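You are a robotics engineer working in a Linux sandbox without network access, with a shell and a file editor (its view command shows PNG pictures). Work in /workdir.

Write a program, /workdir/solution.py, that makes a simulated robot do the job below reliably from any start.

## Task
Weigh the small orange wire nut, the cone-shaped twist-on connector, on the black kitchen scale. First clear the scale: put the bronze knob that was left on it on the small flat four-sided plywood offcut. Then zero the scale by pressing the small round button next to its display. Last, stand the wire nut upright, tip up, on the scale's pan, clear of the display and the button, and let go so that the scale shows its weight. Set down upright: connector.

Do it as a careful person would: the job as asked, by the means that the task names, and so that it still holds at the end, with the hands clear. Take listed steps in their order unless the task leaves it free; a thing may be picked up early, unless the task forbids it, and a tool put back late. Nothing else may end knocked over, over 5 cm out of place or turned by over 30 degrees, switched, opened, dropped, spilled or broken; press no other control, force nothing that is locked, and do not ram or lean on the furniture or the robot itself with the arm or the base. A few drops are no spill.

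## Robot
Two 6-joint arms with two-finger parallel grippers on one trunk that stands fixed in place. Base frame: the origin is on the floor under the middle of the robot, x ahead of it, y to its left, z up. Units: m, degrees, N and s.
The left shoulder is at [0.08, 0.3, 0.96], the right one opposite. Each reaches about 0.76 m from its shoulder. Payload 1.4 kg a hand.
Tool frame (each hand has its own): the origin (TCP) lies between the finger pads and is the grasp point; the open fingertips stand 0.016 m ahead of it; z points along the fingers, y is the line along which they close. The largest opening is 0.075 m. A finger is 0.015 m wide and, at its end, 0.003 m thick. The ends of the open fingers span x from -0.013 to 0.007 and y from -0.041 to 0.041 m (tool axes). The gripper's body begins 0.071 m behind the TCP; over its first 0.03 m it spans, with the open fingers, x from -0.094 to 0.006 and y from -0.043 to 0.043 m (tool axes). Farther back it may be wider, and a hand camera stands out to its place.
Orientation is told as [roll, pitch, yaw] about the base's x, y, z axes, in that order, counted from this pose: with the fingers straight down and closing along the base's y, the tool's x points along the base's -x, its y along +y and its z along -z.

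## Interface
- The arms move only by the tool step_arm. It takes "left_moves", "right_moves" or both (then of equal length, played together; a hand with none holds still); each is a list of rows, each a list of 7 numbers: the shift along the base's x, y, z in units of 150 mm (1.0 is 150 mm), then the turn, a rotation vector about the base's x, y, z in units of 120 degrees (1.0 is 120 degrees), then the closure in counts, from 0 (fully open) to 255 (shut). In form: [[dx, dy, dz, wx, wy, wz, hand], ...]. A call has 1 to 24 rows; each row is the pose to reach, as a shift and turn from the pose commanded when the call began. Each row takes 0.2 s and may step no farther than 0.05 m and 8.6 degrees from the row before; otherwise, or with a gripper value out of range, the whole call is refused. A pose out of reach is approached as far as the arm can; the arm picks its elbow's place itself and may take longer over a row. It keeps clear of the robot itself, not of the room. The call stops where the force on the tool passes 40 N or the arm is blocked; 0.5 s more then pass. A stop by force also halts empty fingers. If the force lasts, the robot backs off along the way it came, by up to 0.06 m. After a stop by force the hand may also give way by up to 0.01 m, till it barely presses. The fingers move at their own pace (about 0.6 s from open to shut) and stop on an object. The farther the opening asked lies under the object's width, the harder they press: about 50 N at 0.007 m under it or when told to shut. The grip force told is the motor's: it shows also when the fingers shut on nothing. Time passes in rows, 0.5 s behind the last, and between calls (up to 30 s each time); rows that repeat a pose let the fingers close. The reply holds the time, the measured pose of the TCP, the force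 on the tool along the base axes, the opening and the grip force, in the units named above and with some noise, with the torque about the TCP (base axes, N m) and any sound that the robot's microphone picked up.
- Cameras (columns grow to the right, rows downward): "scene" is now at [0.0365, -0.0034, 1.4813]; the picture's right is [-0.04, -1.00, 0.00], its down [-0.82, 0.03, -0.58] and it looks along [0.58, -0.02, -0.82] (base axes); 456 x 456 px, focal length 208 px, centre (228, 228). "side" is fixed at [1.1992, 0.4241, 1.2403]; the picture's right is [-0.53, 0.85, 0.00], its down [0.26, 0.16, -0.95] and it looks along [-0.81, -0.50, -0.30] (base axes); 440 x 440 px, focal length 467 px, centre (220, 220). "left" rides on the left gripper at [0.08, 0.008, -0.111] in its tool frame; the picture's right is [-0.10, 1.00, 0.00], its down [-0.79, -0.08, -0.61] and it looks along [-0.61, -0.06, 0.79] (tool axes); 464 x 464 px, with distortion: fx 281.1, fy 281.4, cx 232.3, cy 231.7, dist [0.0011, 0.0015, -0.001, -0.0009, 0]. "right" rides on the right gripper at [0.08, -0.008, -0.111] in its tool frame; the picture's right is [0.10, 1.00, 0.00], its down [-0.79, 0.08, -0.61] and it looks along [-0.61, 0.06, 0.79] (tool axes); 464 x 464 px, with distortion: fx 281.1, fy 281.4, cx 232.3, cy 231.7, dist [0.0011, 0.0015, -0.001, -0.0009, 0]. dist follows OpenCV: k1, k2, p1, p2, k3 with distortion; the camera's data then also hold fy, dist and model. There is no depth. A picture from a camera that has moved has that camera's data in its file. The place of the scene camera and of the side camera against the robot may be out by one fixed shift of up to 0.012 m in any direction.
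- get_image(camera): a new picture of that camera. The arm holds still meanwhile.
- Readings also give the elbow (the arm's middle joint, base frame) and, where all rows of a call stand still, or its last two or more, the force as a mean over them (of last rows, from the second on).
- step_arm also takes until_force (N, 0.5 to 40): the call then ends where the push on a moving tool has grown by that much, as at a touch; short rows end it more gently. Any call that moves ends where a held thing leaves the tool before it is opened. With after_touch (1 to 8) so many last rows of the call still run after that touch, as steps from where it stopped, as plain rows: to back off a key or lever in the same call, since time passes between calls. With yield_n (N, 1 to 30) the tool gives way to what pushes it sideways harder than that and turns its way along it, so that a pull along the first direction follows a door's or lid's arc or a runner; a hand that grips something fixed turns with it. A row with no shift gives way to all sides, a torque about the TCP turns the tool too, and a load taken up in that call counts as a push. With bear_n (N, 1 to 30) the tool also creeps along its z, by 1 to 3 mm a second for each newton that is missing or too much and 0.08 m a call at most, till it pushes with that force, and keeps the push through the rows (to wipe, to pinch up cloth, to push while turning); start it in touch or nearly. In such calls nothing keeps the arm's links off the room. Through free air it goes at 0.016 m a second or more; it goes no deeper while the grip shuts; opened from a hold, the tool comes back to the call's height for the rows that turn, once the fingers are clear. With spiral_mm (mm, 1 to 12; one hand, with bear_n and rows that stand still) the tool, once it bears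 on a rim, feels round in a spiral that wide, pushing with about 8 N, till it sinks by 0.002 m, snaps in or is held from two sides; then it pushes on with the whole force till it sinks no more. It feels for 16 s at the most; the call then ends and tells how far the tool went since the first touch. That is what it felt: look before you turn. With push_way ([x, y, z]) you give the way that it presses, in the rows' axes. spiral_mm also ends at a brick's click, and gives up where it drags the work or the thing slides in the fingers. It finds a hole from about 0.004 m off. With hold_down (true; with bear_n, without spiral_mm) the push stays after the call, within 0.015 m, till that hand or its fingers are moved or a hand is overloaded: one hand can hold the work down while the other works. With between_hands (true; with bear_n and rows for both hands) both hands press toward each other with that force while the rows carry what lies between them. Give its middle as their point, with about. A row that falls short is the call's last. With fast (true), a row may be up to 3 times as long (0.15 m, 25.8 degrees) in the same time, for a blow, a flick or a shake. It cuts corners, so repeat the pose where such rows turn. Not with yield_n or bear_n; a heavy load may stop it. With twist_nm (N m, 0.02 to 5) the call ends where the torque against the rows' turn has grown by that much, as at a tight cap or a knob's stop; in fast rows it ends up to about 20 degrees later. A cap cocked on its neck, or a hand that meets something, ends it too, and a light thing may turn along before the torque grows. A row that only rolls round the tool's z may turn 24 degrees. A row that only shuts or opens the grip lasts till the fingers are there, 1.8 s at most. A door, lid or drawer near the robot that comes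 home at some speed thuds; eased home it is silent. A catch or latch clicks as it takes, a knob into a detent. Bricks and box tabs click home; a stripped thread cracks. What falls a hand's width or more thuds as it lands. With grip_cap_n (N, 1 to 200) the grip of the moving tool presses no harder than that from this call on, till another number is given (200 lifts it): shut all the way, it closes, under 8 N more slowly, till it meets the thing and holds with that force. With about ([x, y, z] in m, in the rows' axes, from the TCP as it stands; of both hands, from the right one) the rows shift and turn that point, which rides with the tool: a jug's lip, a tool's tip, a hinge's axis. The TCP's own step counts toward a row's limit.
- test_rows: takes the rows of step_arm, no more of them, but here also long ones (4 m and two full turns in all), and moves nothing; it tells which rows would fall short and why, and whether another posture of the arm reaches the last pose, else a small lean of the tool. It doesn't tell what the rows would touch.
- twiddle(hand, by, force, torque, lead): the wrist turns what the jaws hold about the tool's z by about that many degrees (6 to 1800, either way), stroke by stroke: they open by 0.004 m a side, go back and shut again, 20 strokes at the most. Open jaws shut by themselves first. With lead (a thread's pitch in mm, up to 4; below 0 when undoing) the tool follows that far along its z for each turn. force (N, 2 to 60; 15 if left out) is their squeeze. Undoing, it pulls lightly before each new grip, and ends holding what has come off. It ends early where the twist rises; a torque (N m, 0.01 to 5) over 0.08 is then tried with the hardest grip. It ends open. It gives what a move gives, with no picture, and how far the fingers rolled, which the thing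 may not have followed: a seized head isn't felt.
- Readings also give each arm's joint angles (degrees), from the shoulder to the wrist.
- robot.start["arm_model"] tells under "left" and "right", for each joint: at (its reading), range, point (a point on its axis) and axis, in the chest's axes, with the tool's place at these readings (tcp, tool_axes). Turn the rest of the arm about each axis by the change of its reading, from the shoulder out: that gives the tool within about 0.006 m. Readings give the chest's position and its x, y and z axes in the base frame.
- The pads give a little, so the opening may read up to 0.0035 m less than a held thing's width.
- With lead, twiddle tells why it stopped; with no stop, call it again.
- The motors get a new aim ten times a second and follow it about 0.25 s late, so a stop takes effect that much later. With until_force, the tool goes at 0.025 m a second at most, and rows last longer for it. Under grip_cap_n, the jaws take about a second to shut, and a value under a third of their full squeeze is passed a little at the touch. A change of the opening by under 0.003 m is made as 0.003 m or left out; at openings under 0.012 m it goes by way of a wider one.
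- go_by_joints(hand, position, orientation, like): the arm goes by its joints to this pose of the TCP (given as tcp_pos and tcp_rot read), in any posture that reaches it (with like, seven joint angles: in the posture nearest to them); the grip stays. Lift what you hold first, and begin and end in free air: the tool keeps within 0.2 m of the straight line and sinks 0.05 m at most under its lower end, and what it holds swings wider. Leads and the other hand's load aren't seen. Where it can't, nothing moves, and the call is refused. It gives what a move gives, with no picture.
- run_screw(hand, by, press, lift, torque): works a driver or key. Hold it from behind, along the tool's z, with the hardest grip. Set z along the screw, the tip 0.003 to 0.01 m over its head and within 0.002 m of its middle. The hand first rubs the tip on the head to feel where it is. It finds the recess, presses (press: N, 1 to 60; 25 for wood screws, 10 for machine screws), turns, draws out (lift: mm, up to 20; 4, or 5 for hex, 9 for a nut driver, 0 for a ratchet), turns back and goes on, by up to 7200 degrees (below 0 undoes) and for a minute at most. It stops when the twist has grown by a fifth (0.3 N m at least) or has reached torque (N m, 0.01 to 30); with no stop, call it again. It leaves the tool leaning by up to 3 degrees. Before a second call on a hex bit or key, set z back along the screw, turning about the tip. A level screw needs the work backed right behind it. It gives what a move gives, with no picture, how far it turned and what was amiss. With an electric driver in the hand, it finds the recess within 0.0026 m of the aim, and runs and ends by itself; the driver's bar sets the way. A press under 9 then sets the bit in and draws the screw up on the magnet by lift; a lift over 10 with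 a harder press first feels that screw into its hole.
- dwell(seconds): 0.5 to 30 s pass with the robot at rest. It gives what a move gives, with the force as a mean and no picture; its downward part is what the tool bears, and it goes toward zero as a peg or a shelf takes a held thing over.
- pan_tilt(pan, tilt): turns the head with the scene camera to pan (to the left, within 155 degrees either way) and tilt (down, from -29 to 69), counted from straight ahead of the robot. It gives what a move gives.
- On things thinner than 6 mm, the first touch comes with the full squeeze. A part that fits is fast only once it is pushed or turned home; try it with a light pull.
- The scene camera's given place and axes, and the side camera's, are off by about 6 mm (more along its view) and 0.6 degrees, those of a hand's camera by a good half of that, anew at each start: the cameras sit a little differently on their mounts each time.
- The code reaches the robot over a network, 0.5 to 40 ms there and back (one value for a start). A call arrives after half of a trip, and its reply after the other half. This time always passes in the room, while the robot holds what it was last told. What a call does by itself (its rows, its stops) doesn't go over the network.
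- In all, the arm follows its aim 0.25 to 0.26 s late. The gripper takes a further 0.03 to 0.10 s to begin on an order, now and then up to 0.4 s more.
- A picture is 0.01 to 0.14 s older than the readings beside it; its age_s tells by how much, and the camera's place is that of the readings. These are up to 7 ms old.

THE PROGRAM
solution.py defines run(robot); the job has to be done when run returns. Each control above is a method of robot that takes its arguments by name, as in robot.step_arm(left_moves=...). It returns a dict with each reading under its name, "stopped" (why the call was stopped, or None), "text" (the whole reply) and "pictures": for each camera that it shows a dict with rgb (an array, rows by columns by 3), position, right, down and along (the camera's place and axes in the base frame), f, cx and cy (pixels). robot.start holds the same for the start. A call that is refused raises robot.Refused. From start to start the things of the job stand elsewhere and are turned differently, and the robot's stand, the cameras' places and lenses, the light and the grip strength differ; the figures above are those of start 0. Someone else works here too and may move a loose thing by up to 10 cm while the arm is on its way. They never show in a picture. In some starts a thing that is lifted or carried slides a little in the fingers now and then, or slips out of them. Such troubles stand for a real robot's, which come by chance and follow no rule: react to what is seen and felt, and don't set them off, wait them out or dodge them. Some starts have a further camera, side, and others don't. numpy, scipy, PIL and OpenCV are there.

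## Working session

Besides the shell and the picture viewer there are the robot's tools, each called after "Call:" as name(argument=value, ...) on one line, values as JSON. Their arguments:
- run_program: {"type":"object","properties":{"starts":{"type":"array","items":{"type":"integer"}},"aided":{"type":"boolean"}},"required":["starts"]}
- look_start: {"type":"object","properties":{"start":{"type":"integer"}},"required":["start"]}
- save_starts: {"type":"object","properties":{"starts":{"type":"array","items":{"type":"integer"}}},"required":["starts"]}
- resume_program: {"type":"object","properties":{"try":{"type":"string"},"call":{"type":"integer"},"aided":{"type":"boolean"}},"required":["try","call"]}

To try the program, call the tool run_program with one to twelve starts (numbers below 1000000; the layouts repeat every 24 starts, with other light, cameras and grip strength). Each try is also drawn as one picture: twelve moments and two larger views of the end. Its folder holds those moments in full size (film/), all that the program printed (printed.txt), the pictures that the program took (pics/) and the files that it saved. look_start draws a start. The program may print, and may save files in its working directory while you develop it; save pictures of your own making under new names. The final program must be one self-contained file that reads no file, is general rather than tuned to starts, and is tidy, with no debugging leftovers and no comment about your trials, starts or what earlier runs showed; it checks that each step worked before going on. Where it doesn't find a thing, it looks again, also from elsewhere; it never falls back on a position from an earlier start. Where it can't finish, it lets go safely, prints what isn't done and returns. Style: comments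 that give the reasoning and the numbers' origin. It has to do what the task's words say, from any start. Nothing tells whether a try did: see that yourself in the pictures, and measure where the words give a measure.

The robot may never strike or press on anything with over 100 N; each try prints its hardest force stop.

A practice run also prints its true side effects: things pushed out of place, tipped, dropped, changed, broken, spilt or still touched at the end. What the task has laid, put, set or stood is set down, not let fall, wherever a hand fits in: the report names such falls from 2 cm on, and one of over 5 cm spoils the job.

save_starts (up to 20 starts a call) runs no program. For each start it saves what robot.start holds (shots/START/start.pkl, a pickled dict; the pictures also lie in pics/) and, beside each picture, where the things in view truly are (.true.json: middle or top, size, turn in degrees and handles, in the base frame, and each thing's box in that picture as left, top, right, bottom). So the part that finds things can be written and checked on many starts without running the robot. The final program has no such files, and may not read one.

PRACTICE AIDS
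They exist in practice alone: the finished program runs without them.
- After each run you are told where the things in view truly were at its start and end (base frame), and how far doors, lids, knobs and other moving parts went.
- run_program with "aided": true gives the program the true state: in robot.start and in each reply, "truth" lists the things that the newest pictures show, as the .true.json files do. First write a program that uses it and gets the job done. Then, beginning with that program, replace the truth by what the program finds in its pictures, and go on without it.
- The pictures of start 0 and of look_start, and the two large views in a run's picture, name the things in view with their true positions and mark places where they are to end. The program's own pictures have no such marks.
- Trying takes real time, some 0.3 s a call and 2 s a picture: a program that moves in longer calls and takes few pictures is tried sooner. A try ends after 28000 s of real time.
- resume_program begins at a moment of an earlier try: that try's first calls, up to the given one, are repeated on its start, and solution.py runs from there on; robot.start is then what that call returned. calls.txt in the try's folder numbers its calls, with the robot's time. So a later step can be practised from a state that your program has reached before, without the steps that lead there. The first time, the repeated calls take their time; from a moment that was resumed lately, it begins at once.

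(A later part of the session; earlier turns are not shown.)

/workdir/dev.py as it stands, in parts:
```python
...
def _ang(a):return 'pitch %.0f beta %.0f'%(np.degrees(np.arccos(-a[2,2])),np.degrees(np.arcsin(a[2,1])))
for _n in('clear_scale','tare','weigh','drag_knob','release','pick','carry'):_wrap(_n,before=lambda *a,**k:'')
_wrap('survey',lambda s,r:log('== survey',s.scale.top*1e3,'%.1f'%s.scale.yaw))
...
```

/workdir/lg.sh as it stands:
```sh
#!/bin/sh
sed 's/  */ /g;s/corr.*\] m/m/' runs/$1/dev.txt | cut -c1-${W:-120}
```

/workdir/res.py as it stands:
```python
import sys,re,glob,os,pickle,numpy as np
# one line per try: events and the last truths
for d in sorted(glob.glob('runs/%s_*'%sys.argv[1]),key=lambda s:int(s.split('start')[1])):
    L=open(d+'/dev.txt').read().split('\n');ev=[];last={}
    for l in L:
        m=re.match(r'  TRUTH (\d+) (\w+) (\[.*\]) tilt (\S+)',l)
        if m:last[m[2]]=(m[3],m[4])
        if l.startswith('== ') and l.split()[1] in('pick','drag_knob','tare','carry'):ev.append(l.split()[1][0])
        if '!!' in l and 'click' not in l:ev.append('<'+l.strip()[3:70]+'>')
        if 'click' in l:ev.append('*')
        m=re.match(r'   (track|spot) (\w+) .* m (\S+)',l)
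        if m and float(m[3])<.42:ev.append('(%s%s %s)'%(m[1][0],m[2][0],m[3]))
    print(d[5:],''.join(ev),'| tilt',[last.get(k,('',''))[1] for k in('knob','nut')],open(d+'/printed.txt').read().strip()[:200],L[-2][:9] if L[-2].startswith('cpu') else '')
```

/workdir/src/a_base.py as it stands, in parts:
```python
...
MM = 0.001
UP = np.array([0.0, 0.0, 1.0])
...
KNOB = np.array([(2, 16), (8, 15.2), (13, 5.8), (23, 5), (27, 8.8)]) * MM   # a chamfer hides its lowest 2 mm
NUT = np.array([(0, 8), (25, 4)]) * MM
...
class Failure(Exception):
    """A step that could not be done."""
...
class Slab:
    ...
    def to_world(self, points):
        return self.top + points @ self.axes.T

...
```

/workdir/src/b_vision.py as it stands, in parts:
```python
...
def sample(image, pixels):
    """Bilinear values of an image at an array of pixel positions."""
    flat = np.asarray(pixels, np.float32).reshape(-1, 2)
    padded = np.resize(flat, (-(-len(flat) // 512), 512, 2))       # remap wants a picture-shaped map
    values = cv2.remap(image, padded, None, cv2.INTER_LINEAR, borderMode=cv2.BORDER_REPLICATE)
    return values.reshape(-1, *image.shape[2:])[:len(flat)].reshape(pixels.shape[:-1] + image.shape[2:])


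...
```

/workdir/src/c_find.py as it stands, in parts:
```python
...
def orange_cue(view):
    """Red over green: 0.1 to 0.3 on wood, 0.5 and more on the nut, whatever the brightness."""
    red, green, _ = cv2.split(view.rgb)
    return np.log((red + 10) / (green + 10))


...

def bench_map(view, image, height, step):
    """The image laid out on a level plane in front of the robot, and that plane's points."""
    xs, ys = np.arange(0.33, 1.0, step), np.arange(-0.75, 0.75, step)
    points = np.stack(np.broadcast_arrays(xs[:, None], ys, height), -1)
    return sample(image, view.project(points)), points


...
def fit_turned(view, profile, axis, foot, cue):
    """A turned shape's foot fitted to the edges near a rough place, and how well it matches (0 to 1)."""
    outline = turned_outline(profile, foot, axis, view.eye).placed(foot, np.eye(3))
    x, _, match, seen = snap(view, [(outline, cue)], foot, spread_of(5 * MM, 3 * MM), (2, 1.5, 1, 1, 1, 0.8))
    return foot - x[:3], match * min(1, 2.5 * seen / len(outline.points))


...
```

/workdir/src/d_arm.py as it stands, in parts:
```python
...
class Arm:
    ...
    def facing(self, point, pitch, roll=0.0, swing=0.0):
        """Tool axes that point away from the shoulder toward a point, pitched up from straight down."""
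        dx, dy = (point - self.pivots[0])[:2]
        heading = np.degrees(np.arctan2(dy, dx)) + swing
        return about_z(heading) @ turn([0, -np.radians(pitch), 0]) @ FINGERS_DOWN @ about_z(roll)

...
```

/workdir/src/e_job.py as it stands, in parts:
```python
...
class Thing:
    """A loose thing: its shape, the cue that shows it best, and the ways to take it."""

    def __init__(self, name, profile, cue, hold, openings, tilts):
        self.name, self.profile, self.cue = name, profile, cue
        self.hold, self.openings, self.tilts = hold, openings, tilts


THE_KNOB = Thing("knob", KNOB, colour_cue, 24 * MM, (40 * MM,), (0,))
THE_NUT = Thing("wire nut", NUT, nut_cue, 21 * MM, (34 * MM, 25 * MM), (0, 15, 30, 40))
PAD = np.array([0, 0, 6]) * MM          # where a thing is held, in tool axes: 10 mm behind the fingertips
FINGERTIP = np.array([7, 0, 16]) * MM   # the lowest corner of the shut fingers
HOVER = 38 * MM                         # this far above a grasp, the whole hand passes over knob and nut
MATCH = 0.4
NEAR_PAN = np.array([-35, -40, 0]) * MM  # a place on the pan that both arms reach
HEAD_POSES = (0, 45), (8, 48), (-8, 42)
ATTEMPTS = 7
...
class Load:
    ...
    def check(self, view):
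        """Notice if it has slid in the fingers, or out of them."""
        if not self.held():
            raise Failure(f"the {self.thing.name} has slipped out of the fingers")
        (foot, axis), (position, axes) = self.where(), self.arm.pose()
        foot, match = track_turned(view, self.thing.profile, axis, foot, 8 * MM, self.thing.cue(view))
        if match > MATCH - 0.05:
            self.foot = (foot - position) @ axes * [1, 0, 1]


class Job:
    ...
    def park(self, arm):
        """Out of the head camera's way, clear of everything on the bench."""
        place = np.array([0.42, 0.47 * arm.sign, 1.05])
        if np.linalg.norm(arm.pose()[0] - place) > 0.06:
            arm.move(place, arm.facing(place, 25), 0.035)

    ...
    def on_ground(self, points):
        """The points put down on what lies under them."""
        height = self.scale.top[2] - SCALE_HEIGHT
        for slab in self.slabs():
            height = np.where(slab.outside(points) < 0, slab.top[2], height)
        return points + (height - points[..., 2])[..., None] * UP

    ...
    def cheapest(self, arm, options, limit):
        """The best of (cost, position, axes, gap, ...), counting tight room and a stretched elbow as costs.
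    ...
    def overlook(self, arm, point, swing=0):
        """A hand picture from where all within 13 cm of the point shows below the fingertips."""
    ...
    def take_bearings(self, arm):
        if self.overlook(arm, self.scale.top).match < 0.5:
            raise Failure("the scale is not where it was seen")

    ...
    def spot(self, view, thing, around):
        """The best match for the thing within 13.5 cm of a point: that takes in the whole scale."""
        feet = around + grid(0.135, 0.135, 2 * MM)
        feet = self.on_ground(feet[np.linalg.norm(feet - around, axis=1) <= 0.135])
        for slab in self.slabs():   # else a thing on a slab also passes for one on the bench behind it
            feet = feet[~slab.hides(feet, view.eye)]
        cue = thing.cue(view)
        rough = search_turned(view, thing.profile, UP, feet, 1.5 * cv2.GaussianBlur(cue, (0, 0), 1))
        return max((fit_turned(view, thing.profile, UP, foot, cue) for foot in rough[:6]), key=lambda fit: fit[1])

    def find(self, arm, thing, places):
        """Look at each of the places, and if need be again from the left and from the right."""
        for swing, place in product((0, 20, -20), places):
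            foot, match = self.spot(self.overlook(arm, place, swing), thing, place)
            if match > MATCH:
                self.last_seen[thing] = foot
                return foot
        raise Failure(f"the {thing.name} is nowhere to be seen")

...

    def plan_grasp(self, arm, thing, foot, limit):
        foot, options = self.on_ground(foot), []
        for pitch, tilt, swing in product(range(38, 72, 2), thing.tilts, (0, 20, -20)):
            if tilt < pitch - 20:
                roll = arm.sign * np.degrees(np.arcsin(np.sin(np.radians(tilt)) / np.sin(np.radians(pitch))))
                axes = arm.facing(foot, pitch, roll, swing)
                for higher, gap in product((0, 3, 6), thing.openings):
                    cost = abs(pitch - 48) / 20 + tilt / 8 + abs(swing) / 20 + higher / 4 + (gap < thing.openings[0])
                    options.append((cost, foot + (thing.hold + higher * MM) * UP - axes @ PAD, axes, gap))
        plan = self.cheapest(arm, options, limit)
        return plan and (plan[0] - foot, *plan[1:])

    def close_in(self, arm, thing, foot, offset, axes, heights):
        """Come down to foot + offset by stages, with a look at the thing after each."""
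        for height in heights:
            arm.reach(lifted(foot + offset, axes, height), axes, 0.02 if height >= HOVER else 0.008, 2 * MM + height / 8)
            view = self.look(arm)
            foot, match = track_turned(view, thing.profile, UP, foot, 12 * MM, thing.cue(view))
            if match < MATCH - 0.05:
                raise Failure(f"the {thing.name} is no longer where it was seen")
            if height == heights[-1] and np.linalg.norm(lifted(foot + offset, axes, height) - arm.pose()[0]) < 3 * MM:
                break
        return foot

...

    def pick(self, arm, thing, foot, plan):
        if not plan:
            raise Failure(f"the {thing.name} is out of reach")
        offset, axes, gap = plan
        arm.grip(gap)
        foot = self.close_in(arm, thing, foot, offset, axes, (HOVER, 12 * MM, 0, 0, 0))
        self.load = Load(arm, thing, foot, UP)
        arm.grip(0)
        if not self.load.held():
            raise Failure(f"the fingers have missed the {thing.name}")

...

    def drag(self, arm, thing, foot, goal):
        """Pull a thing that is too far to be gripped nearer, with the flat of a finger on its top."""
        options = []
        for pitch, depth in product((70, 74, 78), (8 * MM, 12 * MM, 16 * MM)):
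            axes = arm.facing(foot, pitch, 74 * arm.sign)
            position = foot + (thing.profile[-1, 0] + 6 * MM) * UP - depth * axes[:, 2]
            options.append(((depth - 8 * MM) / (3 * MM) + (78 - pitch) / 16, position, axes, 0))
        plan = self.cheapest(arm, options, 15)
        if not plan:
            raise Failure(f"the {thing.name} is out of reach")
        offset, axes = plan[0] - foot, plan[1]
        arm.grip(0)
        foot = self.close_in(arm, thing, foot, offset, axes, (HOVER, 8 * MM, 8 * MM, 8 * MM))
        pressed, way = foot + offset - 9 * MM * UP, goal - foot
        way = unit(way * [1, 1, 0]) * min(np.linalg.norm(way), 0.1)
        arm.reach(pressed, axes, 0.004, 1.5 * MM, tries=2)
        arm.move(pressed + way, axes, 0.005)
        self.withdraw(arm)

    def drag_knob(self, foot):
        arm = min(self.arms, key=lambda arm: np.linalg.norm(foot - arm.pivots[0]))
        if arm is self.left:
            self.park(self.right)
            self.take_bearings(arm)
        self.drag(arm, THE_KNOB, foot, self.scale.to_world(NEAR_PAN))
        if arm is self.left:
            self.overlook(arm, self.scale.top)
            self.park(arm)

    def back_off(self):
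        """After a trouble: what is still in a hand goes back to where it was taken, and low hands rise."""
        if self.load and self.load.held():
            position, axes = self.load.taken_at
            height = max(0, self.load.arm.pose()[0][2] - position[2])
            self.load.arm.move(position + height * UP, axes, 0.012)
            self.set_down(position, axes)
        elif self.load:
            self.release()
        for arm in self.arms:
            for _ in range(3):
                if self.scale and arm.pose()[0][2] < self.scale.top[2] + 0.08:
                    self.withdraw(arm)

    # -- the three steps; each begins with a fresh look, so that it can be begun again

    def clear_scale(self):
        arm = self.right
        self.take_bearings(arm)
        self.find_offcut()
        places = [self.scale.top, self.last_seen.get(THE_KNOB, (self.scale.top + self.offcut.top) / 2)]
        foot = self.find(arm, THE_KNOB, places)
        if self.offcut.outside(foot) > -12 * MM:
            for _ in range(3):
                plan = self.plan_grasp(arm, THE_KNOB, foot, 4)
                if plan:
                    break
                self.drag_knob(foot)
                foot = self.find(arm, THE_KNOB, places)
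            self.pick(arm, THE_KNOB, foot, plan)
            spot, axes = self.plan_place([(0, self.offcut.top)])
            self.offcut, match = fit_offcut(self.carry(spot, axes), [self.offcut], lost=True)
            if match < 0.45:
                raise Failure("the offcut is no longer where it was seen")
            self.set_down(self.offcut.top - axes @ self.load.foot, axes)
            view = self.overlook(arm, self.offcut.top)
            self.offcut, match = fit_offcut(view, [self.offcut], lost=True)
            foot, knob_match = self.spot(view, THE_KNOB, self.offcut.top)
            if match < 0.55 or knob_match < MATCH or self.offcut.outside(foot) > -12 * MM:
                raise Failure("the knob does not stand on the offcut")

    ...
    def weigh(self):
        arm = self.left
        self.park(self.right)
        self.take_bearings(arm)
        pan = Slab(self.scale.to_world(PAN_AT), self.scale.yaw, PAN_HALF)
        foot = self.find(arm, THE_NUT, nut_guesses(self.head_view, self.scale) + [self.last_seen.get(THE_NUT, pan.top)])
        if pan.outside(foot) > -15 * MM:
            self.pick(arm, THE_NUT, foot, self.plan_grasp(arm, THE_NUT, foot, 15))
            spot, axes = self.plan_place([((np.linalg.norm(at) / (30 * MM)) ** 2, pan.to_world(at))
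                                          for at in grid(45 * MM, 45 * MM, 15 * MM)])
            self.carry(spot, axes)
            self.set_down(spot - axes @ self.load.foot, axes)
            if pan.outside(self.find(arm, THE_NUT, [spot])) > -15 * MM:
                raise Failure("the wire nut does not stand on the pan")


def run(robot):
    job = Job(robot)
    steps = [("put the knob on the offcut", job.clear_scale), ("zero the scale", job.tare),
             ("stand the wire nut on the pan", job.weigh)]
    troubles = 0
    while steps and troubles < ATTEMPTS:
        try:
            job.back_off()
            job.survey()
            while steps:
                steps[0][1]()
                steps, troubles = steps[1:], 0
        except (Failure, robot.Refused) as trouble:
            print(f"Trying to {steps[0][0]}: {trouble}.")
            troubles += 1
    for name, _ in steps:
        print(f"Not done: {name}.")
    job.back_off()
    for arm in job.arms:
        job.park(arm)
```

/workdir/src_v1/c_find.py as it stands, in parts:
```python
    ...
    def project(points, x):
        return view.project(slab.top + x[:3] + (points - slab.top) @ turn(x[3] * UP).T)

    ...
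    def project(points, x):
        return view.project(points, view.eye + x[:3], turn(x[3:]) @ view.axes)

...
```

```bash
cd /workdir && cp -r src src_v2 && python - <<'E'
import re
p='src/e_job.py';s=open(p).read()
def rep(a,b):
    global s
    assert s.count(a)==1,(s.count(a),a);s=s.replace(a,b)
rep('''    """A loose thing: its shape, the cue that shows it best, and the ways to take it."""

    def __init__(self, name, profile, cue, hold, openings, tilts):
        self.name, self.profile, self.cue = name, profile, cue
        self.hold, self.openings, self.tilts = hold, openings, tilts


THE_KNOB = Thing("knob", KNOB, colour_cue, 24 * MM, (40 * MM,), (0,))
THE_NUT = Thing("wire nut", NUT, nut_cue, 21 * MM, (34 * MM, 25 * MM), (0, 15, 30, 40))
''','''    """A loose thing: its shape, the cue that shows it best, and the way to take it."""

    def __init__(self, name, profile, cue, least_match, hold, openings, handy_place):
        self.name, self.profile, self.cue, self.least_match = name, profile, cue, least_match
        self.hold, self.openings, self.handy_place = hold, openings, np.array(handy_place)


THE_KNOB = Thing("knob", KNOB, colour_cue, 0.4, 24 * MM, (40 * MM,), (-35 * MM, -40 * MM, 0))
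THE_NUT = Thing("wire nut", NUT, nut_cue, 0.27, 21 * MM, (34 * MM, 25 * MM), (-10 * MM, 170 * MM, 0))
''')
rep('''MATCH = 0.4
NEAR_PAN = np.array([-35, -40, 0]) * MM  # a place on the pan that both arms reach
''','')
rep("if match > MATCH - 0.05:\n            self.foot","if match > 0.35:\n            self.foot")
rep('''        return max((fit_turned(view, thing.profile, UP, foot, cue) for foot in rough[:6]), key=lambda fit: fit[1])
''','''        fits = [fit_turned(view, thing.profile, UP, foot, cue) for foot in rough[:6]]
        return max(((foot, match * (thing is THE_KNOB or is_orange(view, foot, UP))) for foot, match in fits),
                   key=lambda fit: fit[1])
''')
rep("            if match > MATCH:\n","            if match > thing.least_match:\n")
rep('''    def plan_grasp(self, arm, thing, foot, limit):
        foot, options = self.on_ground(foot), []
        for pitch, tilt, swing in product(range(38, 72, 2), thing.tilts, (0, 20, -20)):
            if tilt < pitch - 20:
                roll = arm.sign * np.degrees(np.arcsin(np.sin(np.radians(tilt)) / np.sin(np.radians(pitch))))
                axes = arm.facing(foot, pitch, roll, swing)
                for higher, gap in product((0, 3, 6), thing.openings):
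                    cost = abs(pitch - 48) / 20 + tilt / 8 + abs(swing) / 20 + higher / 4 + (gap < thing.openings[0])
                    options.append((cost, foot + (thing.hold + higher * MM) * UP - axes @ PAD, axes, gap))
        plan = self.cheapest(arm, options, limit)
''','''    def plan_grasp(self, arm, thing, foot):
        foot, options = self.on_ground(foot), []
        for pitch, swing, higher, gap in product(range(38, 64, 2), (0, 20, -20), (0, 3, 6), thing.openings):
            axes = arm.facing(foot, pitch, 0, swing)
            cost = abs(pitch - 48) / 20 + abs(swing) / 20 + higher / 4 + (gap < thing.openings[0])
            options.append((cost, foot + (thing.hold + higher * MM) * UP - axes @ PAD, axes, gap))
        plan = self.cheapest(arm, options, 4)
''')
rep("if match < MATCH - 0.05:\n                raise","if match < thing.least_match - 0.05:\n                raise")
rep('''    def pick(self, arm, thing, foot, plan):
        if not plan:
            raise Failure(f"the {thing.name} is out of reach")
        offset, axes, gap = plan
''','''    def pick(self, arm, thing, foot):
        """Grip a thing. Where it stands too far off or too tight for that, it is first dragged to a handier place."""
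        for _ in range(3):
            plan = self.plan_grasp(arm, thing, foot)
            if plan:
                break
            nearest = min(self.arms, key=lambda arm: np.linalg.norm(foot - arm.pivots[0]))
            if nearest is not arm:
                self.park(arm)
                self.take_bearings(nearest)
            foot = self.drag(nearest, thing, foot)
            if nearest is not arm:
                self.overlook(nearest, self.scale.top)
                self.park(nearest)
            foot = self.find(arm, thing, [foot])
        else:
            raise Failure(f"the {thing.name} is out of reach")
        offset, axes, gap = plan
''')
rep('''    def drag(self, arm, thing, foot, goal):
        """Pull a thing that is too far to be gripped nearer, with the flat of a finger on its top."""''','''    def drag(self, arm, thing, foot):
        """Pull a thing toward its handy place, with the flat of a finger on its top. Returns where it should be now."""''')
rep("foot + offset - 9 * MM * UP, goal - foot","foot + offset - 9 * MM * UP, self.scale.to_world(thing.handy_place) - foot")
a=s.index("\n    def drag_knob");b=s.index("\n    def back_off")
s=s[:a]+"        return self.on_ground(foot + way)\n"+s[b:]
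rep('''            for _ in range(3):
                plan = self.plan_grasp(arm, THE_KNOB, foot, 4)
                if plan:
                    break
                self.drag_knob(foot)
                foot = self.find(arm, THE_KNOB, places)
            self.pick(arm, THE_KNOB, foot, plan)
''','''            self.pick(arm, THE_KNOB, foot)
''')
rep("knob_match < MATCH or","knob_match < THE_KNOB.least_match or")
rep("self.pick(arm, THE_NUT, foot, self.plan_grasp(arm, THE_NUT, foot, 15))","self.pick(arm, THE_NUT, foot)")
rep('''    job.back_off()
    for arm in job.arms:
        job.park(arm)
''','''    try:
        job.back_off()
        for arm in job.arms:
            job.park(arm)
    except (Failure, robot.Refused) as trouble:
        print(f"Not done: take the hands away, as {trouble}.")
''')
open(p,'w').write(s)
p='src/c_find.py';s=open(p).read()
rep('''def bench_map(''','''def is_orange(view, foot, axis):
    """Whether the picture is clearly more orange along a supposed nut than on the whole."""
    orange = orange_cue(view)
    inside = sample(orange, view.project(foot + np.linspace(5, 22, 8)[:, None] * MM * axis))
    return np.median(inside) > np.median(orange[view.free > 0]) + 0.18


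def bench_map(''')
open(p,'w').write(s)
p='dev.py';s=open(p).read();rep("'drag_knob',","'drag',");open(p,'w').write(s)
p='res.py';s=open(p).read();rep("'drag_knob'","'drag'");open(p,'w').write(s)
E
./build.sh && sed -n '/def drag/,/def back_off/p' src/e_job.py
```

```text
    def drag(self, arm, thing, foot):
        """Pull a thing toward its handy place, with the flat of a finger on its top. Returns where it should be now."""
        options = []
        for pitch, depth in product((70, 74, 78), (8 * MM, 12 * MM, 16 * MM)):
            axes = arm.facing(foot, pitch, 74 * arm.sign)
            position = foot + (thing.profile[-1, 0] + 6 * MM) * UP - depth * axes[:, 2]
            options.append(((depth - 8 * MM) / (3 * MM) + (78 - pitch) / 16, position, axes, 0))
        plan = self.cheapest(arm, options, 15)
        if not plan:
            raise Failure(f"the {thing.name} is out of reach")
        offset, axes = plan[0] - foot, plan[1]
        arm.grip(0)
        foot = self.close_in(arm, thing, foot, offset, axes, (HOVER, 8 * MM, 8 * MM, 8 * MM))
        pressed, way = foot + offset - 9 * MM * UP, self.scale.to_world(thing.handy_place) - foot
        way = unit(way * [1, 1, 0]) * min(np.linalg.norm(way), 0.1)
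        arm.reach(pressed, axes, 0.004, 1.5 * MM, tries=2)
        arm.move(pressed + way, axes, 0.005)
        self.withdraw(arm)
        return self.on_ground(foot + way)

    def back_off(self):
```

Call:
run_program(starts=[89,113,137,48,53,60], aided=true)

```text
start 89: the program ran to its end; ended at 512 s after 241 calls; force stops 0; side effects: wire connector tipped; shelf support clip tipped; shelf support clip was pushed out of place; picture: runs/016_start89/film.png
truly, at the start (base frame, m): bronze cabinet knob middle [0.765, 0.023, 0.911], turned 77.0 degrees; plywood offcut middle [0.63, -0.139, 0.889], turned 123.0 degrees; kitchen scale tare button middle [0.614, -0.005, 0.899], slid to -0.0 (shut 0.0, open 0.002); wire connector middle [0.794, 0.314, 0.892], turned -121.0 degrees; kitchen scale pan top [0.718, 0.05, 0.898], turned -90.0 degrees; shelf support clip middle [0.71, 0.31, 0.886], turned 90.0 degrees; kitchen scale middle [0.7, 0.05, 0.889], turned -90.0 degrees; cedar shim middle [0.76, -0.53, 0.883], turned 88.0 degrees
truly, at the end (base frame, m): bronze cabinet knob middle [0.633, -0.138, 0.911], turned 65.0 degrees; plywood offcut middle [0.63, -0.139, 0.889], turned 124.0 degrees; kitchen scale tare button middle [0.614, -0.005, 0.899], slid to -0.0 (shut 0.0, open 0.002); wire connector middle [0.764, 0.265, 0.886], turned -90.0 degrees; kitchen scale pan top [0.718, 0.05, 0.898], turned -90.0 degrees; shelf support clip middle [0.629, 0.258, 0.894], turned 175.0 degrees; cedar shim middle [0.76, -0.53, 0.883], turned 88.0 degrees; vise crank handle middle [0.451, -0.83, 0.959], turned to 0.0 degrees (shut 0.0, open 2880.0); vise sliding jaw middle [0.567, -0.83, 0.96], slid to 0.0 (shut 0.0, open 0.048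); cedar shim middle [0.81, -0.53, 0.883], turned 93.0 degrees
truly, parts that move: kitchen scale tare button slides from 0 (shut) to 2 (open) mm: -0 at the start, -0 to -0 on the way, -0 at the end; vise sliding jaw slides from 0 (shut) to 48 (open) mm: 0 at the start, 0 to 0 on the way, 0 at the end; first hinge screw slides from 0 (shut) to 14 (open) mm: 0 at the start, 0 to 0 on the way, 0 at the end; second hinge screw slides from 0 (shut) to 14 (open) mm: 0 at the start, 0 to 0 on the way, 0 at the end; third hinge screw slides from 0 (shut) to 14 (open) mm: 0 at the start, 0 to 0 on the way, 0 at the end; fourth hinge screw slides from 0 (shut) to 14 (open) mm: 14 at the start, 14 to 14 on the way, 14 at the end; first dowel slides from 0 (shut) to 16 (open) mm: 0 at the start, 0 to 0 on the way, 0 at the end; vise crank handle turns from 0 (shut) to 2880 (open) degrees: 0 at the start, 0 to 0 on the way, 0 at the end
Trying to put the knob on the offcut: the knob is no longer where it was seen.
Trying to stand the wire nut on the pan: the wire nut is out of reach.
Trying to stand the wire nut on the pan: the wire nut is no longer where it was seen.
Trying to stand the wire nut on the pan: the wire nut is no longer where it was seen.
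Trying to stand the wire nut on the pan: the wire nut is no longer where it was seen.
Trying to stand the wire nut on the pan: the wire nut is no longer where it was seen.
Trying to stand the wire nut on the pan: the wire nut is no longer where it was seen.
Trying to stand the wire nut on the pan: the wire nut is no longer where it was seen.
Not done: stand the wire nut on the pan.

start 113: the program ran to its end; ended at 606 s after 327 calls; force stops 0; side effects: shelf support clip tipped; shelf support clip was pushed out of place; picture: runs/016_start113/film.png
truly, at the start (base frame, m): bronze cabinet knob middle [0.765, 0.023, 0.911], turned 77.0 degrees; plywood offcut middle [0.63, -0.139, 0.889], turned 123.0 degrees; kitchen scale tare button middle [0.614, -0.005, 0.899], slid to -0.0 (shut 0.0, open 0.002); wire connector middle [0.794, 0.314, 0.892], turned -121.0 degrees; kitchen scale pan top [0.718, 0.05, 0.898], turned -90.0 degrees; shelf support clip middle [0.71, 0.31, 0.886], turned 90.0 degrees; kitchen scale middle [0.7, 0.05, 0.889], turned -90.0 degrees; cedar shim middle [0.76, -0.53, 0.883], turned 88.0 degrees
truly, at the end (base frame, m): bronze cabinet knob middle [0.628, -0.139, 0.911], turned 65.0 degrees; plywood offcut middle [0.63, -0.139, 0.889], turned 124.0 degrees; kitchen scale tare button middle [0.614, -0.005, 0.899], slid to -0.0 (shut 0.0, open 0.002); wire connector middle [0.704, 0.049, 0.91], turned -177.0 degrees; kitchen scale pan top [0.718, 0.05, 0.898], turned -90.0 degrees; shelf support clip middle [0.648, 0.272, 0.894], turned -141.0 degrees; cedar shim middle [0.76, -0.53, 0.883], turned 88.0 degrees; vise sliding jaw middle [0.567, -0.83, 0.96], slid to 0.0 (shut 0.0, open 0.048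); cedar shim middle [0.81, -0.53, 0.883], turned 93.0 degrees
truly, parts that move: kitchen scale tare button slides from 0 (shut) to 2 (open) mm: -0 at the start, -0 to 0.4 on the way, -0 at the end; vise sliding jaw slides from 0 (shut) to 48 (open) mm: 0 at the start, 0 to 0 on the way, 0 at the end; first hinge screw slides from 0 (shut) to 14 (open) mm: 0 at the start, 0 to 0 on the way, 0 at the end; second hinge screw slides from 0 (shut) to 14 (open) mm: 0 at the start, 0 to 0 on the way, 0 at the end; third hinge screw slides from 0 (shut) to 14 (open) mm: 0 at the start, 0 to 0 on the way, 0 at the end; fourth hinge screw slides from 0 (shut) to 14 (open) mm: 14 at the start, 14 to 14 on the way, 14 at the end; first dowel slides from 0 (shut) to 16 (open) mm: 0 at the start, 0 to 0 on the way, 0 at the end
Trying to zero the scale: the button did not click.
Trying to stand the wire nut on the pan: the wire nut is out of reach.
Trying to stand the wire nut on the pan: the wire nut is out of reach.
Trying to stand the wire nut on the pan: the wire nut is out of reach.

start 137: the program ran to its end; ended at 573 s after 287 calls; force stops 0; side effects: wire connector tipped; shelf support clip was pushed out of place; picture: runs/016_start137/film.png
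truly, at the start (base frame, m): bronze cabinet knob middle [0.765, 0.023, 0.911], turned 77.0 degrees; plywood offcut middle [0.63, -0.139, 0.889], turned 123.0 degrees; kitchen scale tare button middle [0.614, -0.005, 0.899], slid to -0.0 (shut 0.0, open 0.002); wire connector middle [0.794, 0.314, 0.892], turned -121.0 degrees; kitchen scale pan top [0.718, 0.05, 0.898], turned -90.0 degrees; shelf support clip middle [0.71, 0.31, 0.886], turned 90.0 degrees; kitchen scale middle [0.7, 0.05, 0.889], turned -90.0 degrees; cedar shim middle [0.76, -0.53, 0.883], turned 88.0 degrees
truly, at the end (base frame, m): bronze cabinet knob middle [0.632, -0.137, 0.911], turned 64.0 degrees; plywood offcut middle [0.63, -0.139, 0.889], turned 124.0 degrees; kitchen scale tare button middle [0.614, -0.005, 0.899], slid to -0.0 (shut 0.0, open 0.002); wire connector middle [0.768, 0.292, 0.886], turned 113.0 degrees; kitchen scale pan top [0.718, 0.05, 0.898], turned -90.0 degrees; shelf support clip middle [0.62, 0.244, 0.886], turned 68.0 degrees; cedar shim middle [0.76, -0.53, 0.883], turned 88.0 degrees; vise crank handle middle [0.451, -0.83, 0.959], turned to 0.0 degrees (shut 0.0, open 2880.0); vise sliding jaw middle [0.567, -0.83, 0.96], slid to 0.0 (shut 0.0, open 0.048); cedar shim middle [0.81, -0.53, 0.883], turned 93.0 degrees
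truly, parts that move: kitchen scale tare button slides from 0 (shut) to 2 (open) mm: -0 at the start, -0 to 0.7 on the way, -0 at the end; vise crank handle turns from 0 (shut) to 2880 (open) degrees: 0 at the start, 0 to 0 on the way, 0 at the end; vise sliding jaw slides from 0 (shut) to 48 (open) mm: 0 at the start, 0 to 0 on the way, 0 at the end; first hinge screw slides from 0 (shut) to 14 (open) mm: 0 at the start, 0 to 0 on the way, 0 at the end; second hinge screw slides from 0 (shut) to 14 (open) mm: 0 at the start, 0 to 0 on the way, 0 at the end; third hinge screw slides from 0 (shut) to 14 (open) mm: 0 at the start, 0 to 0 on the way, 0 at the end; fourth hinge screw slides from 0 (shut) to 14 (open) mm: 14 at the start, 14 to 14 on the way, 14 at the end; first dowel slides from 0 (shut) to 16 (open) mm: 0 at the start, 0 to 0 on the way, 0 at the end
Trying to zero the scale: the button did not click.
Trying to stand the wire nut on the pan: the wire nut is nowhere to be seen.
Trying to stand the wire nut on the pan: the wire nut is nowhere to be seen.
Trying to stand the wire nut on the pan: the wire nut is nowhere to be seen.
Trying to stand the wire nut on the pan: the wire nut is nowhere to be seen.
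Trying to stand the wire nut on the pan: the wire nut is nowhere to be seen.
Trying to stand the wire nut on the pan: the wire nut is nowhere to be seen.
Trying to stand the wire nut on the pan: the wire nut is nowhere to be seen.
Not done: stand the wire nut on the pan.

start 48: the program ran to its end; ended at 153 s after 87 calls; force stops 0; side effects: none; picture: runs/016_start48/film.png
truly, at the start (base frame, m): bronze cabinet knob middle [0.658, 0.044, 0.911], turned 164.0 degrees; plywood offcut middle [0.658, -0.272, 0.889], turned 1.0 degrees; kitchen scale tare button middle [0.564, -0.055, 0.899], slid to -0.0 (shut 0.0, open 0.002); wire connector middle [0.701, 0.257, 0.892], turned 124.0 degrees; kitchen scale pan top [0.668, 0.0, 0.898], turned -90.0 degrees; shelf support clip middle [0.66, 0.26, 0.886], turned 90.0 degrees; kitchen scale middle [0.65, 0.0, 0.889], turned -90.0 degrees; cedar shim middle [0.71, -0.58, 0.883], turned 88.0 degrees; cedar shim middle [0.76, -0.58, 0.883], turned 93.0 degrees
truly, at the end (base frame, m): bronze cabinet knob middle [0.656, -0.277, 0.911], turned 138.0 degrees; plywood offcut middle [0.658, -0.271, 0.889], turned 1.0 degrees; kitchen scale tare button middle [0.564, -0.055, 0.899], slid to -0.0 (shut 0.0, open 0.002); wire connector middle [0.655, 0.013, 0.91], turned 102.0 degrees; kitchen scale pan top [0.668, 0.0, 0.898], turned -90.0 degrees; cedar shim middle [0.71, -0.58, 0.883], turned 88.0 degrees; shelf support clip middle [0.66, 0.26, 0.886], turned 90.0 degrees; cedar shim middle [0.76, -0.58, 0.883], turned 93.0 degrees; vise crank handle middle [0.401, -0.88, 0.959], turned to 0.0 degrees (shut 0.0, open 2880.0); flat marking pencil middle [0.77, 0.632, 0.883], turned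 98.0 degrees; vise sliding jaw middle [0.517, -0.88, 0.96], slid to 0.0 (shut 0.0, open 0.048)
truly, parts that move: kitchen scale tare button slides from 0 (shut) to 2 (open) mm: -0 at the start, -0 to 1.1 on the way, -0 at the end; vise crank handle turns from 0 (shut) to 2880 (open) degrees: 0 at the start, 0 to 0 on the way, 0 at the end; vise sliding jaw slides from 0 (shut) to 48 (open) mm: 0 at the start, 0 to 0 on the way, 0 at the end; first hinge screw slides from 0 (shut) to 14 (open) mm: 0 at the start, 0 to 0 on the way, 0 at the end; second hinge screw slides from 0 (shut) to 14 (open) mm: 0 at the start, 0 to 0 on the way, 0 at the end; third hinge screw slides from 0 (shut) to 14 (open) mm: 0 at the start, 0 to 0 on the way, 0 at the end; fourth hinge screw slides from 0 (shut) to 14 (open) mm: 14 at the start, 14 to 14 on the way, 14 at the end; first dowel slides from 0 (shut) to 16 (open) mm: 0 at the start, 0 to 0 on the way, 0 at the end
Trying to put the knob on the offcut: the knob is no longer where it was seen.

start 53: the program ran to its end; ended at 245 s after 122 calls; force stops 0; side effects: none; picture: runs/016_start53/film.png
truly, at the start (base frame, m): bronze cabinet knob middle [0.739, 0.043, 0.911], turned 82.0 degrees; plywood offcut middle [0.516, -0.138, 0.889], turned 63.0 degrees; kitchen scale tare button middle [0.564, -0.005, 0.899], slid to -0.0 (shut 0.0, open 0.002); wire connector middle [0.724, 0.332, 0.892], turned -50.0 degrees; kitchen scale pan top [0.668, 0.05, 0.898], turned -90.0 degrees; shelf support clip middle [0.66, 0.31, 0.886], turned 90.0 degrees; kitchen scale middle [0.65, 0.05, 0.889], turned -90.0 degrees; cedar shim middle [0.71, -0.53, 0.883], turned 88.0 degrees; cedar shim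 middle [0.76, -0.53, 0.883], turned 93.0 degrees; second hinge screw middle [0.83, 0.214, 0.912], slid to 0.0 (shut 0.0, open 0.014)
truly, at the end (base frame, m): bronze cabinet knob middle [0.519, -0.141, 0.911], turned 72.0 degrees; plywood offcut middle [0.516, -0.138, 0.889], turned 63.0 degrees; kitchen scale tare button middle [0.564, -0.005, 0.899], slid to -0.0 (shut 0.0, open 0.002); wire connector middle [0.673, 0.048, 0.91], turned -75.0 degrees; kitchen scale pan top [0.668, 0.05, 0.898], turned -90.0 degrees; cedar shim middle [0.71, -0.53, 0.883], turned 88.0 degrees; shelf support clip middle [0.66, 0.31, 0.886], turned 90.0 degrees; cedar shim middle [0.76, -0.53, 0.883], turned 93.0 degrees; vise sliding jaw middle [0.517, -0.83, 0.96], slid to 0.0 (shut 0.0, open 0.048); flat marking pencil middle [0.77, 0.682, 0.883], turned 98.0 degrees
truly, parts that move: kitchen scale tare button slides from 0 (shut) to 2 (open) mm: -0 at the start, -0 to 0.8 on the way, -0 at the end; second hinge screw slides from 0 (shut) to 14 (open) mm: 0 at the start, 0 to 0 on the way, 0 at the end; first hinge screw slides from 0 (shut) to 14 (open) mm: 0 at the start, 0 to 0 on the way, 0 at the end; third hinge screw slides from 0 (shut) to 14 (open) mm: 0 at the start, 0 to 0 on the way, 0 at the end; fourth hinge screw slides from 0 (shut) to 14 (open) mm: 14 at the start, 14 to 14 on the way, 14 at the end; first dowel slides from 0 (shut) to 16 (open) mm: 0 at the start, 0 to 0 on the way, 0 at the end; vise sliding jaw slides from 0 (shut) to 48 (open) mm: 0 at the start, 0 to 0 on the way, 0 at the end
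Trying to put the knob on the offcut: the knob is no longer where it was seen.

start 60: the program ran to its end; ended at 160 s after 96 calls; force stops 0; side effects: none; picture: runs/016_start60/film.png
truly, at the start (base frame, m): bronze cabinet knob middle [0.619, -0.004, 0.911], turned -25.0 degrees; plywood offcut middle [0.598, -0.257, 0.889], turned 96.0 degrees; kitchen scale tare button middle [0.564, -0.005, 0.899], slid to -0.0 (shut 0.0, open 0.002); wire connector middle [0.614, 0.156, 0.892], turned 95.0 degrees; kitchen scale pan top [0.668, 0.05, 0.898], turned -90.0 degrees; shelf support clip middle [0.66, 0.31, 0.886], turned 90.0 degrees; kitchen scale middle [0.65, 0.05, 0.889], turned -90.0 degrees; cedar shim middle [0.71, -0.53, 0.883], turned 88.0 degrees; cedar shim middle [0.76, -0.53, 0.883], turned 93.0 degrees; second hinge screw middle [0.83, 0.214, 0.912], slid to 0.0 (shut 0.0, open 0.014)
truly, at the end (base frame, m): bronze cabinet knob middle [0.602, -0.258, 0.911], turned -48.0 degrees; plywood offcut middle [0.598, -0.257, 0.889], turned 97.0 degrees; kitchen scale tare button middle [0.564, -0.005, 0.899], slid to -0.0 (shut 0.0, open 0.002); wire connector middle [0.648, 0.05, 0.91], turned 82.0 degrees; kitchen scale pan top [0.668, 0.05, 0.898], turned -90.0 degrees; shelf support clip middle [0.66, 0.31, 0.886], turned 90.0 degrees; cedar shim middle [0.71, -0.53, 0.883], turned 88.0 degrees; vise crank handle middle [0.401, -0.83, 0.959], turned to 0.0 degrees (shut 0.0, open 2880.0); cedar shim middle [0.76, -0.53, 0.883], turned 93.0 degrees; vise sliding jaw middle [0.517, -0.83, 0.96], slid to 0.0 (shut 0.0, open 0.048); flat marking pencil middle [0.77, 0.682, 0.883], turned 98.0 degrees
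truly, parts that move: kitchen scale tare button slides from 0 (shut) to 2 (open) mm: -0 at the start, -0 to 1.5 on the way, -0 at the end; second hinge screw slides from 0 (shut) to 14 (open) mm: 0 at the start, 0 to 0 on the way, 0 at the end; fourth hinge screw slides from 0 (shut) to 14 (open) mm: 14 at the start, 14 to 14 on the way, 14 at the end; vise crank handle turns from 0 (shut) to 2880 (open) degrees: 0 at the start, 0 to 0 on the way, 0 at the end; vise sliding jaw slides from 0 (shut) to 48 (open) mm: 0 at the start, 0 to 0 on the way, 0 at the end; first hinge screw slides from 0 (shut) to 14 (open) mm: 0 at the start, 0 to 0 on the way, 0 at the end; third hinge screw slides from 0 (shut) to 14 (open) mm: 0 at the start, 0 to 0 on the way, 0 at the end
Trying to stand the wire nut on the pan: the wire nut is no longer where it was seen.
```

```bash
cd /workdir && ./lg.sh 016_start89 | sed -n '/== weigh/,$p' | head -90
```

```text
== weigh 
look 114 l tcp [ 561.4 103.1 1017.4] m 0.75 n 166 gap 0.0
look 116 l tcp [ 614. 308.3 1001.2] m 0.73 n 41 gap 0.0
 spot nut [797.9 314. 876. ] m 0.47 ERR [-0.1 5.6 1.1]
== pick 
== plan left None
== drag 
reach 119 l [774.8 313.5 946.6] err [ 0 2 -1] elbow 67 Fz 0.2 gap 0.0
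look 120 l tcp [774.4 315.3 945. ] m 0.00 n 0 gap 0.0
 track nut [798. 312.6 876.4] m 0.48 ERR [0.1 4.3 1.5]
reach 121 l [787. 312.4 917. ] err [ 0 -1 -2] elbow 61 Fz 1.4 gap 0.0
look 122 l tcp [786.5 311.4 914.7] m 0.00 n 0 gap 0.0
 track nut [800.5 307.7 875.3] m 0.50 ERR [ 2.6 -0.7 0.5]
reach 123 l [789.5 307.5 916. ] err [1 1 1] elbow 59 Fz 0.3 gap 0.0
look 124 l tcp [790.7 308.8 916.5] m 0.00 n 0 gap 0.0
 track nut [800.5 306.9 875.3] m 0.44 ERR [ 2.6 -1.4 0.4]
reach 126 l [792.7 306.7 898.9] err [ 1 1 12] [ 1 0 12] elbow 58 Fz 3.5 gap 0.0
look 130 l tcp [599.8 253.9 999.7] m 0.74 n 72 gap 0.0
 spot nut [797.6 314.3 876.1] m 0.50 ERR [-0.3 5.9 1.3]
== plan left None
== drag 
reach 134 l [774.6 313.9 946.8] err [-2 0 -7] [1 0 3] elbow 66 Fz 2.3 gap 0.0
look 135 l tcp [775.7 314.4 949.1] m 0.00 n 0 gap 0.0
 track nut [798.5 313.3 875.8] m 0.47 ERR [0.6 4.9 0.9]
reach 136 l [787.5 313. 916.4] err [0 1 1] elbow 62 Fz 1.2 gap 0.0
look 137 l tcp [787. 313.7 917. ] m 0.00 n 0 gap 0.0
 track nut [798.8 312. 876. ] m 0.38 ERR [0.9 3.6 1.2]
 TRUTH 138 nut [797. 315. 893.] tilt 1 yaw -121.0
reach 139 l [791. 311.8 899.7] err [ 1 0 10] [ 2 -1 10] elbow 59 Fz 2.3 gap 0.0
 TRUTH 140 nut [776. 301. 892.] tilt 0 yaw -122.0
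look 143 l tcp [600.5 255.3 999.2] m 0.76 n 71 gap 0.0
 spot nut [778.4 301. 876.8] m 0.61 ERR [-1.4 5.5 1.9]
== plan left None
== drag 
reach 146 l [755.4 301. 947.4] err [-2 0 -3] elbow 77 Fz 0.8 gap 0.0
look 147 l tcp [753.1 301.4 944.8] m 0.00 n 0 gap 0.0
 track nut [778.4 300.7 877.1] m 0.52 ERR [-1.4 5.2 2.3]
reach 149 l [767.4 300.6 917.8] err [-2 0 -5] [-1 1 -1] elbow 72 Fz 0.8 gap 0.0
look 150 l tcp [766.4 302.1 916.7] m 0.00 n 0 gap 0.0
 track nut [779.8 299.5 876.7] m 0.43 ERR [0. 4. 1.8]
reach 153 l [768.8 299.5 917.3] err [ 2 -2 4] [ 0 2 -3] [ 0 0 -1] elbow 71 Fz -1.9 gap 0.0
look 154 l tcp [768.4 299.6 915.9] m 0.00 n 0 gap 0.0
 track nut [782.6 295.3 876.3] m 0.45 ERR [ 2.8 -0.2 1.4]
reach 155 l [771.5 295.3 917. ] err [0 2 2] elbow 70 Fz 1.0 gap 0.0
look 156 l tcp [771.6 296.9 918.6] m 0.00 n 0 gap 0.0
 track nut [780.1 295.4 876. ] m 0.45 ERR [ 0.3 -0.1 1.1]
reach 158 l [772.3 295.4 899.6] err [ 2 0 10] [2 0 9] elbow 69 Fz 3.6 gap 0.0
 TRUTH 159 nut [764. 265. 886.] tilt 98 yaw -90.0
look 162 l tcp [581.7 241.6 998.2] m 0.75 n 95 gap 0.0
 spot nut [760.6 264.5 876.2] m 0.33 ERR [-6.9 4.9 7.3]
== survey [704.1 46.2 891.2] -0.4
== weigh 
look 167 l tcp [ 564.2 106.3 1005.5] m 0.76 n 158 gap 0.0
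look 169 l tcp [613.4 265.6 994.5] m 0.73 n 64 gap 0.0
 spot nut [765.4 265.8 873.6] m 0.32 ERR [-4.2 4.9 6.9]
== pick 
== plan left None
== drag 
reach 172 l [742.4 266.9 944.2] err [-1 -1 -1] elbow 81 Fz 1.4 gap 0.0
look 173 l tcp [741.4 266.1 942.8] m 0.00 n 0 gap 0.0
 track nut [769.4 267.6 879.8] m 0.15 ERR [-0.2 6.8 13.1]
== survey [703.3 45.8 891.9] -0.3
== weigh 
look 180 l tcp [ 565.2 106.2 1006.8] m 0.76 n 158 gap 0.0
look 182 l tcp [ 610.7 267.4 1000.2] m 0.72 n 64 gap 0.0
 spot nut [765.2 265.1 874.3] m 0.29 ERR [-3.4 4.7 6.9]
== pick 
== plan left None
== drag 
reach 185 l [742.2 266.2 945. ] err [-1 0 -2] elbow 81 Fz 1.5 gap 0.0
look 186 l tcp [741.2 266.3 942.8] m 0.00 n 0 gap 0.0
 track nut [769.2 266.5 880.7] m 0.17 ERR [ 0.7 6. 13.3]
== survey [703. 45. 892.1] -0.3
== weigh 
look 193 l tcp [ 559.9 102.2 1005.8] m 0.77 n 158 gap 0.0
look 195 l tcp [612.8 265.7 999.8] m 0.69 n 63 gap 0.0
 spot nut [763.4 264.6 874.7] m 0.30 ERR [-4.7 4.9 7.1]
== pick 
== plan left None
== drag 
reach 198 l [740.4 265.8 945.3] err [-2 -1 -4] elbow 81 Fz 1.1 gap 0.0
look 199 l tcp [738.8 265. 941.3] m 0.00 n 0 gap 0.0
 track nut [767.8 266.9 880.9] m 0.16 ERR [-0.3 7.2 13.3]
== survey [703.8 46.1 891.4] -0.4
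== weigh 
look 206 l tcp [ 562.2 106. 1004.9] m 0.77 n 157 gap 0.0
look 208 l tcp [610.9 267.5 997.2] m 0.71 n 64 gap 0.0
 spot nut [765.4 265.6 874. ] m 0.32 ERR [-4.1 5. 7.1]
== pick 
== plan left None
```

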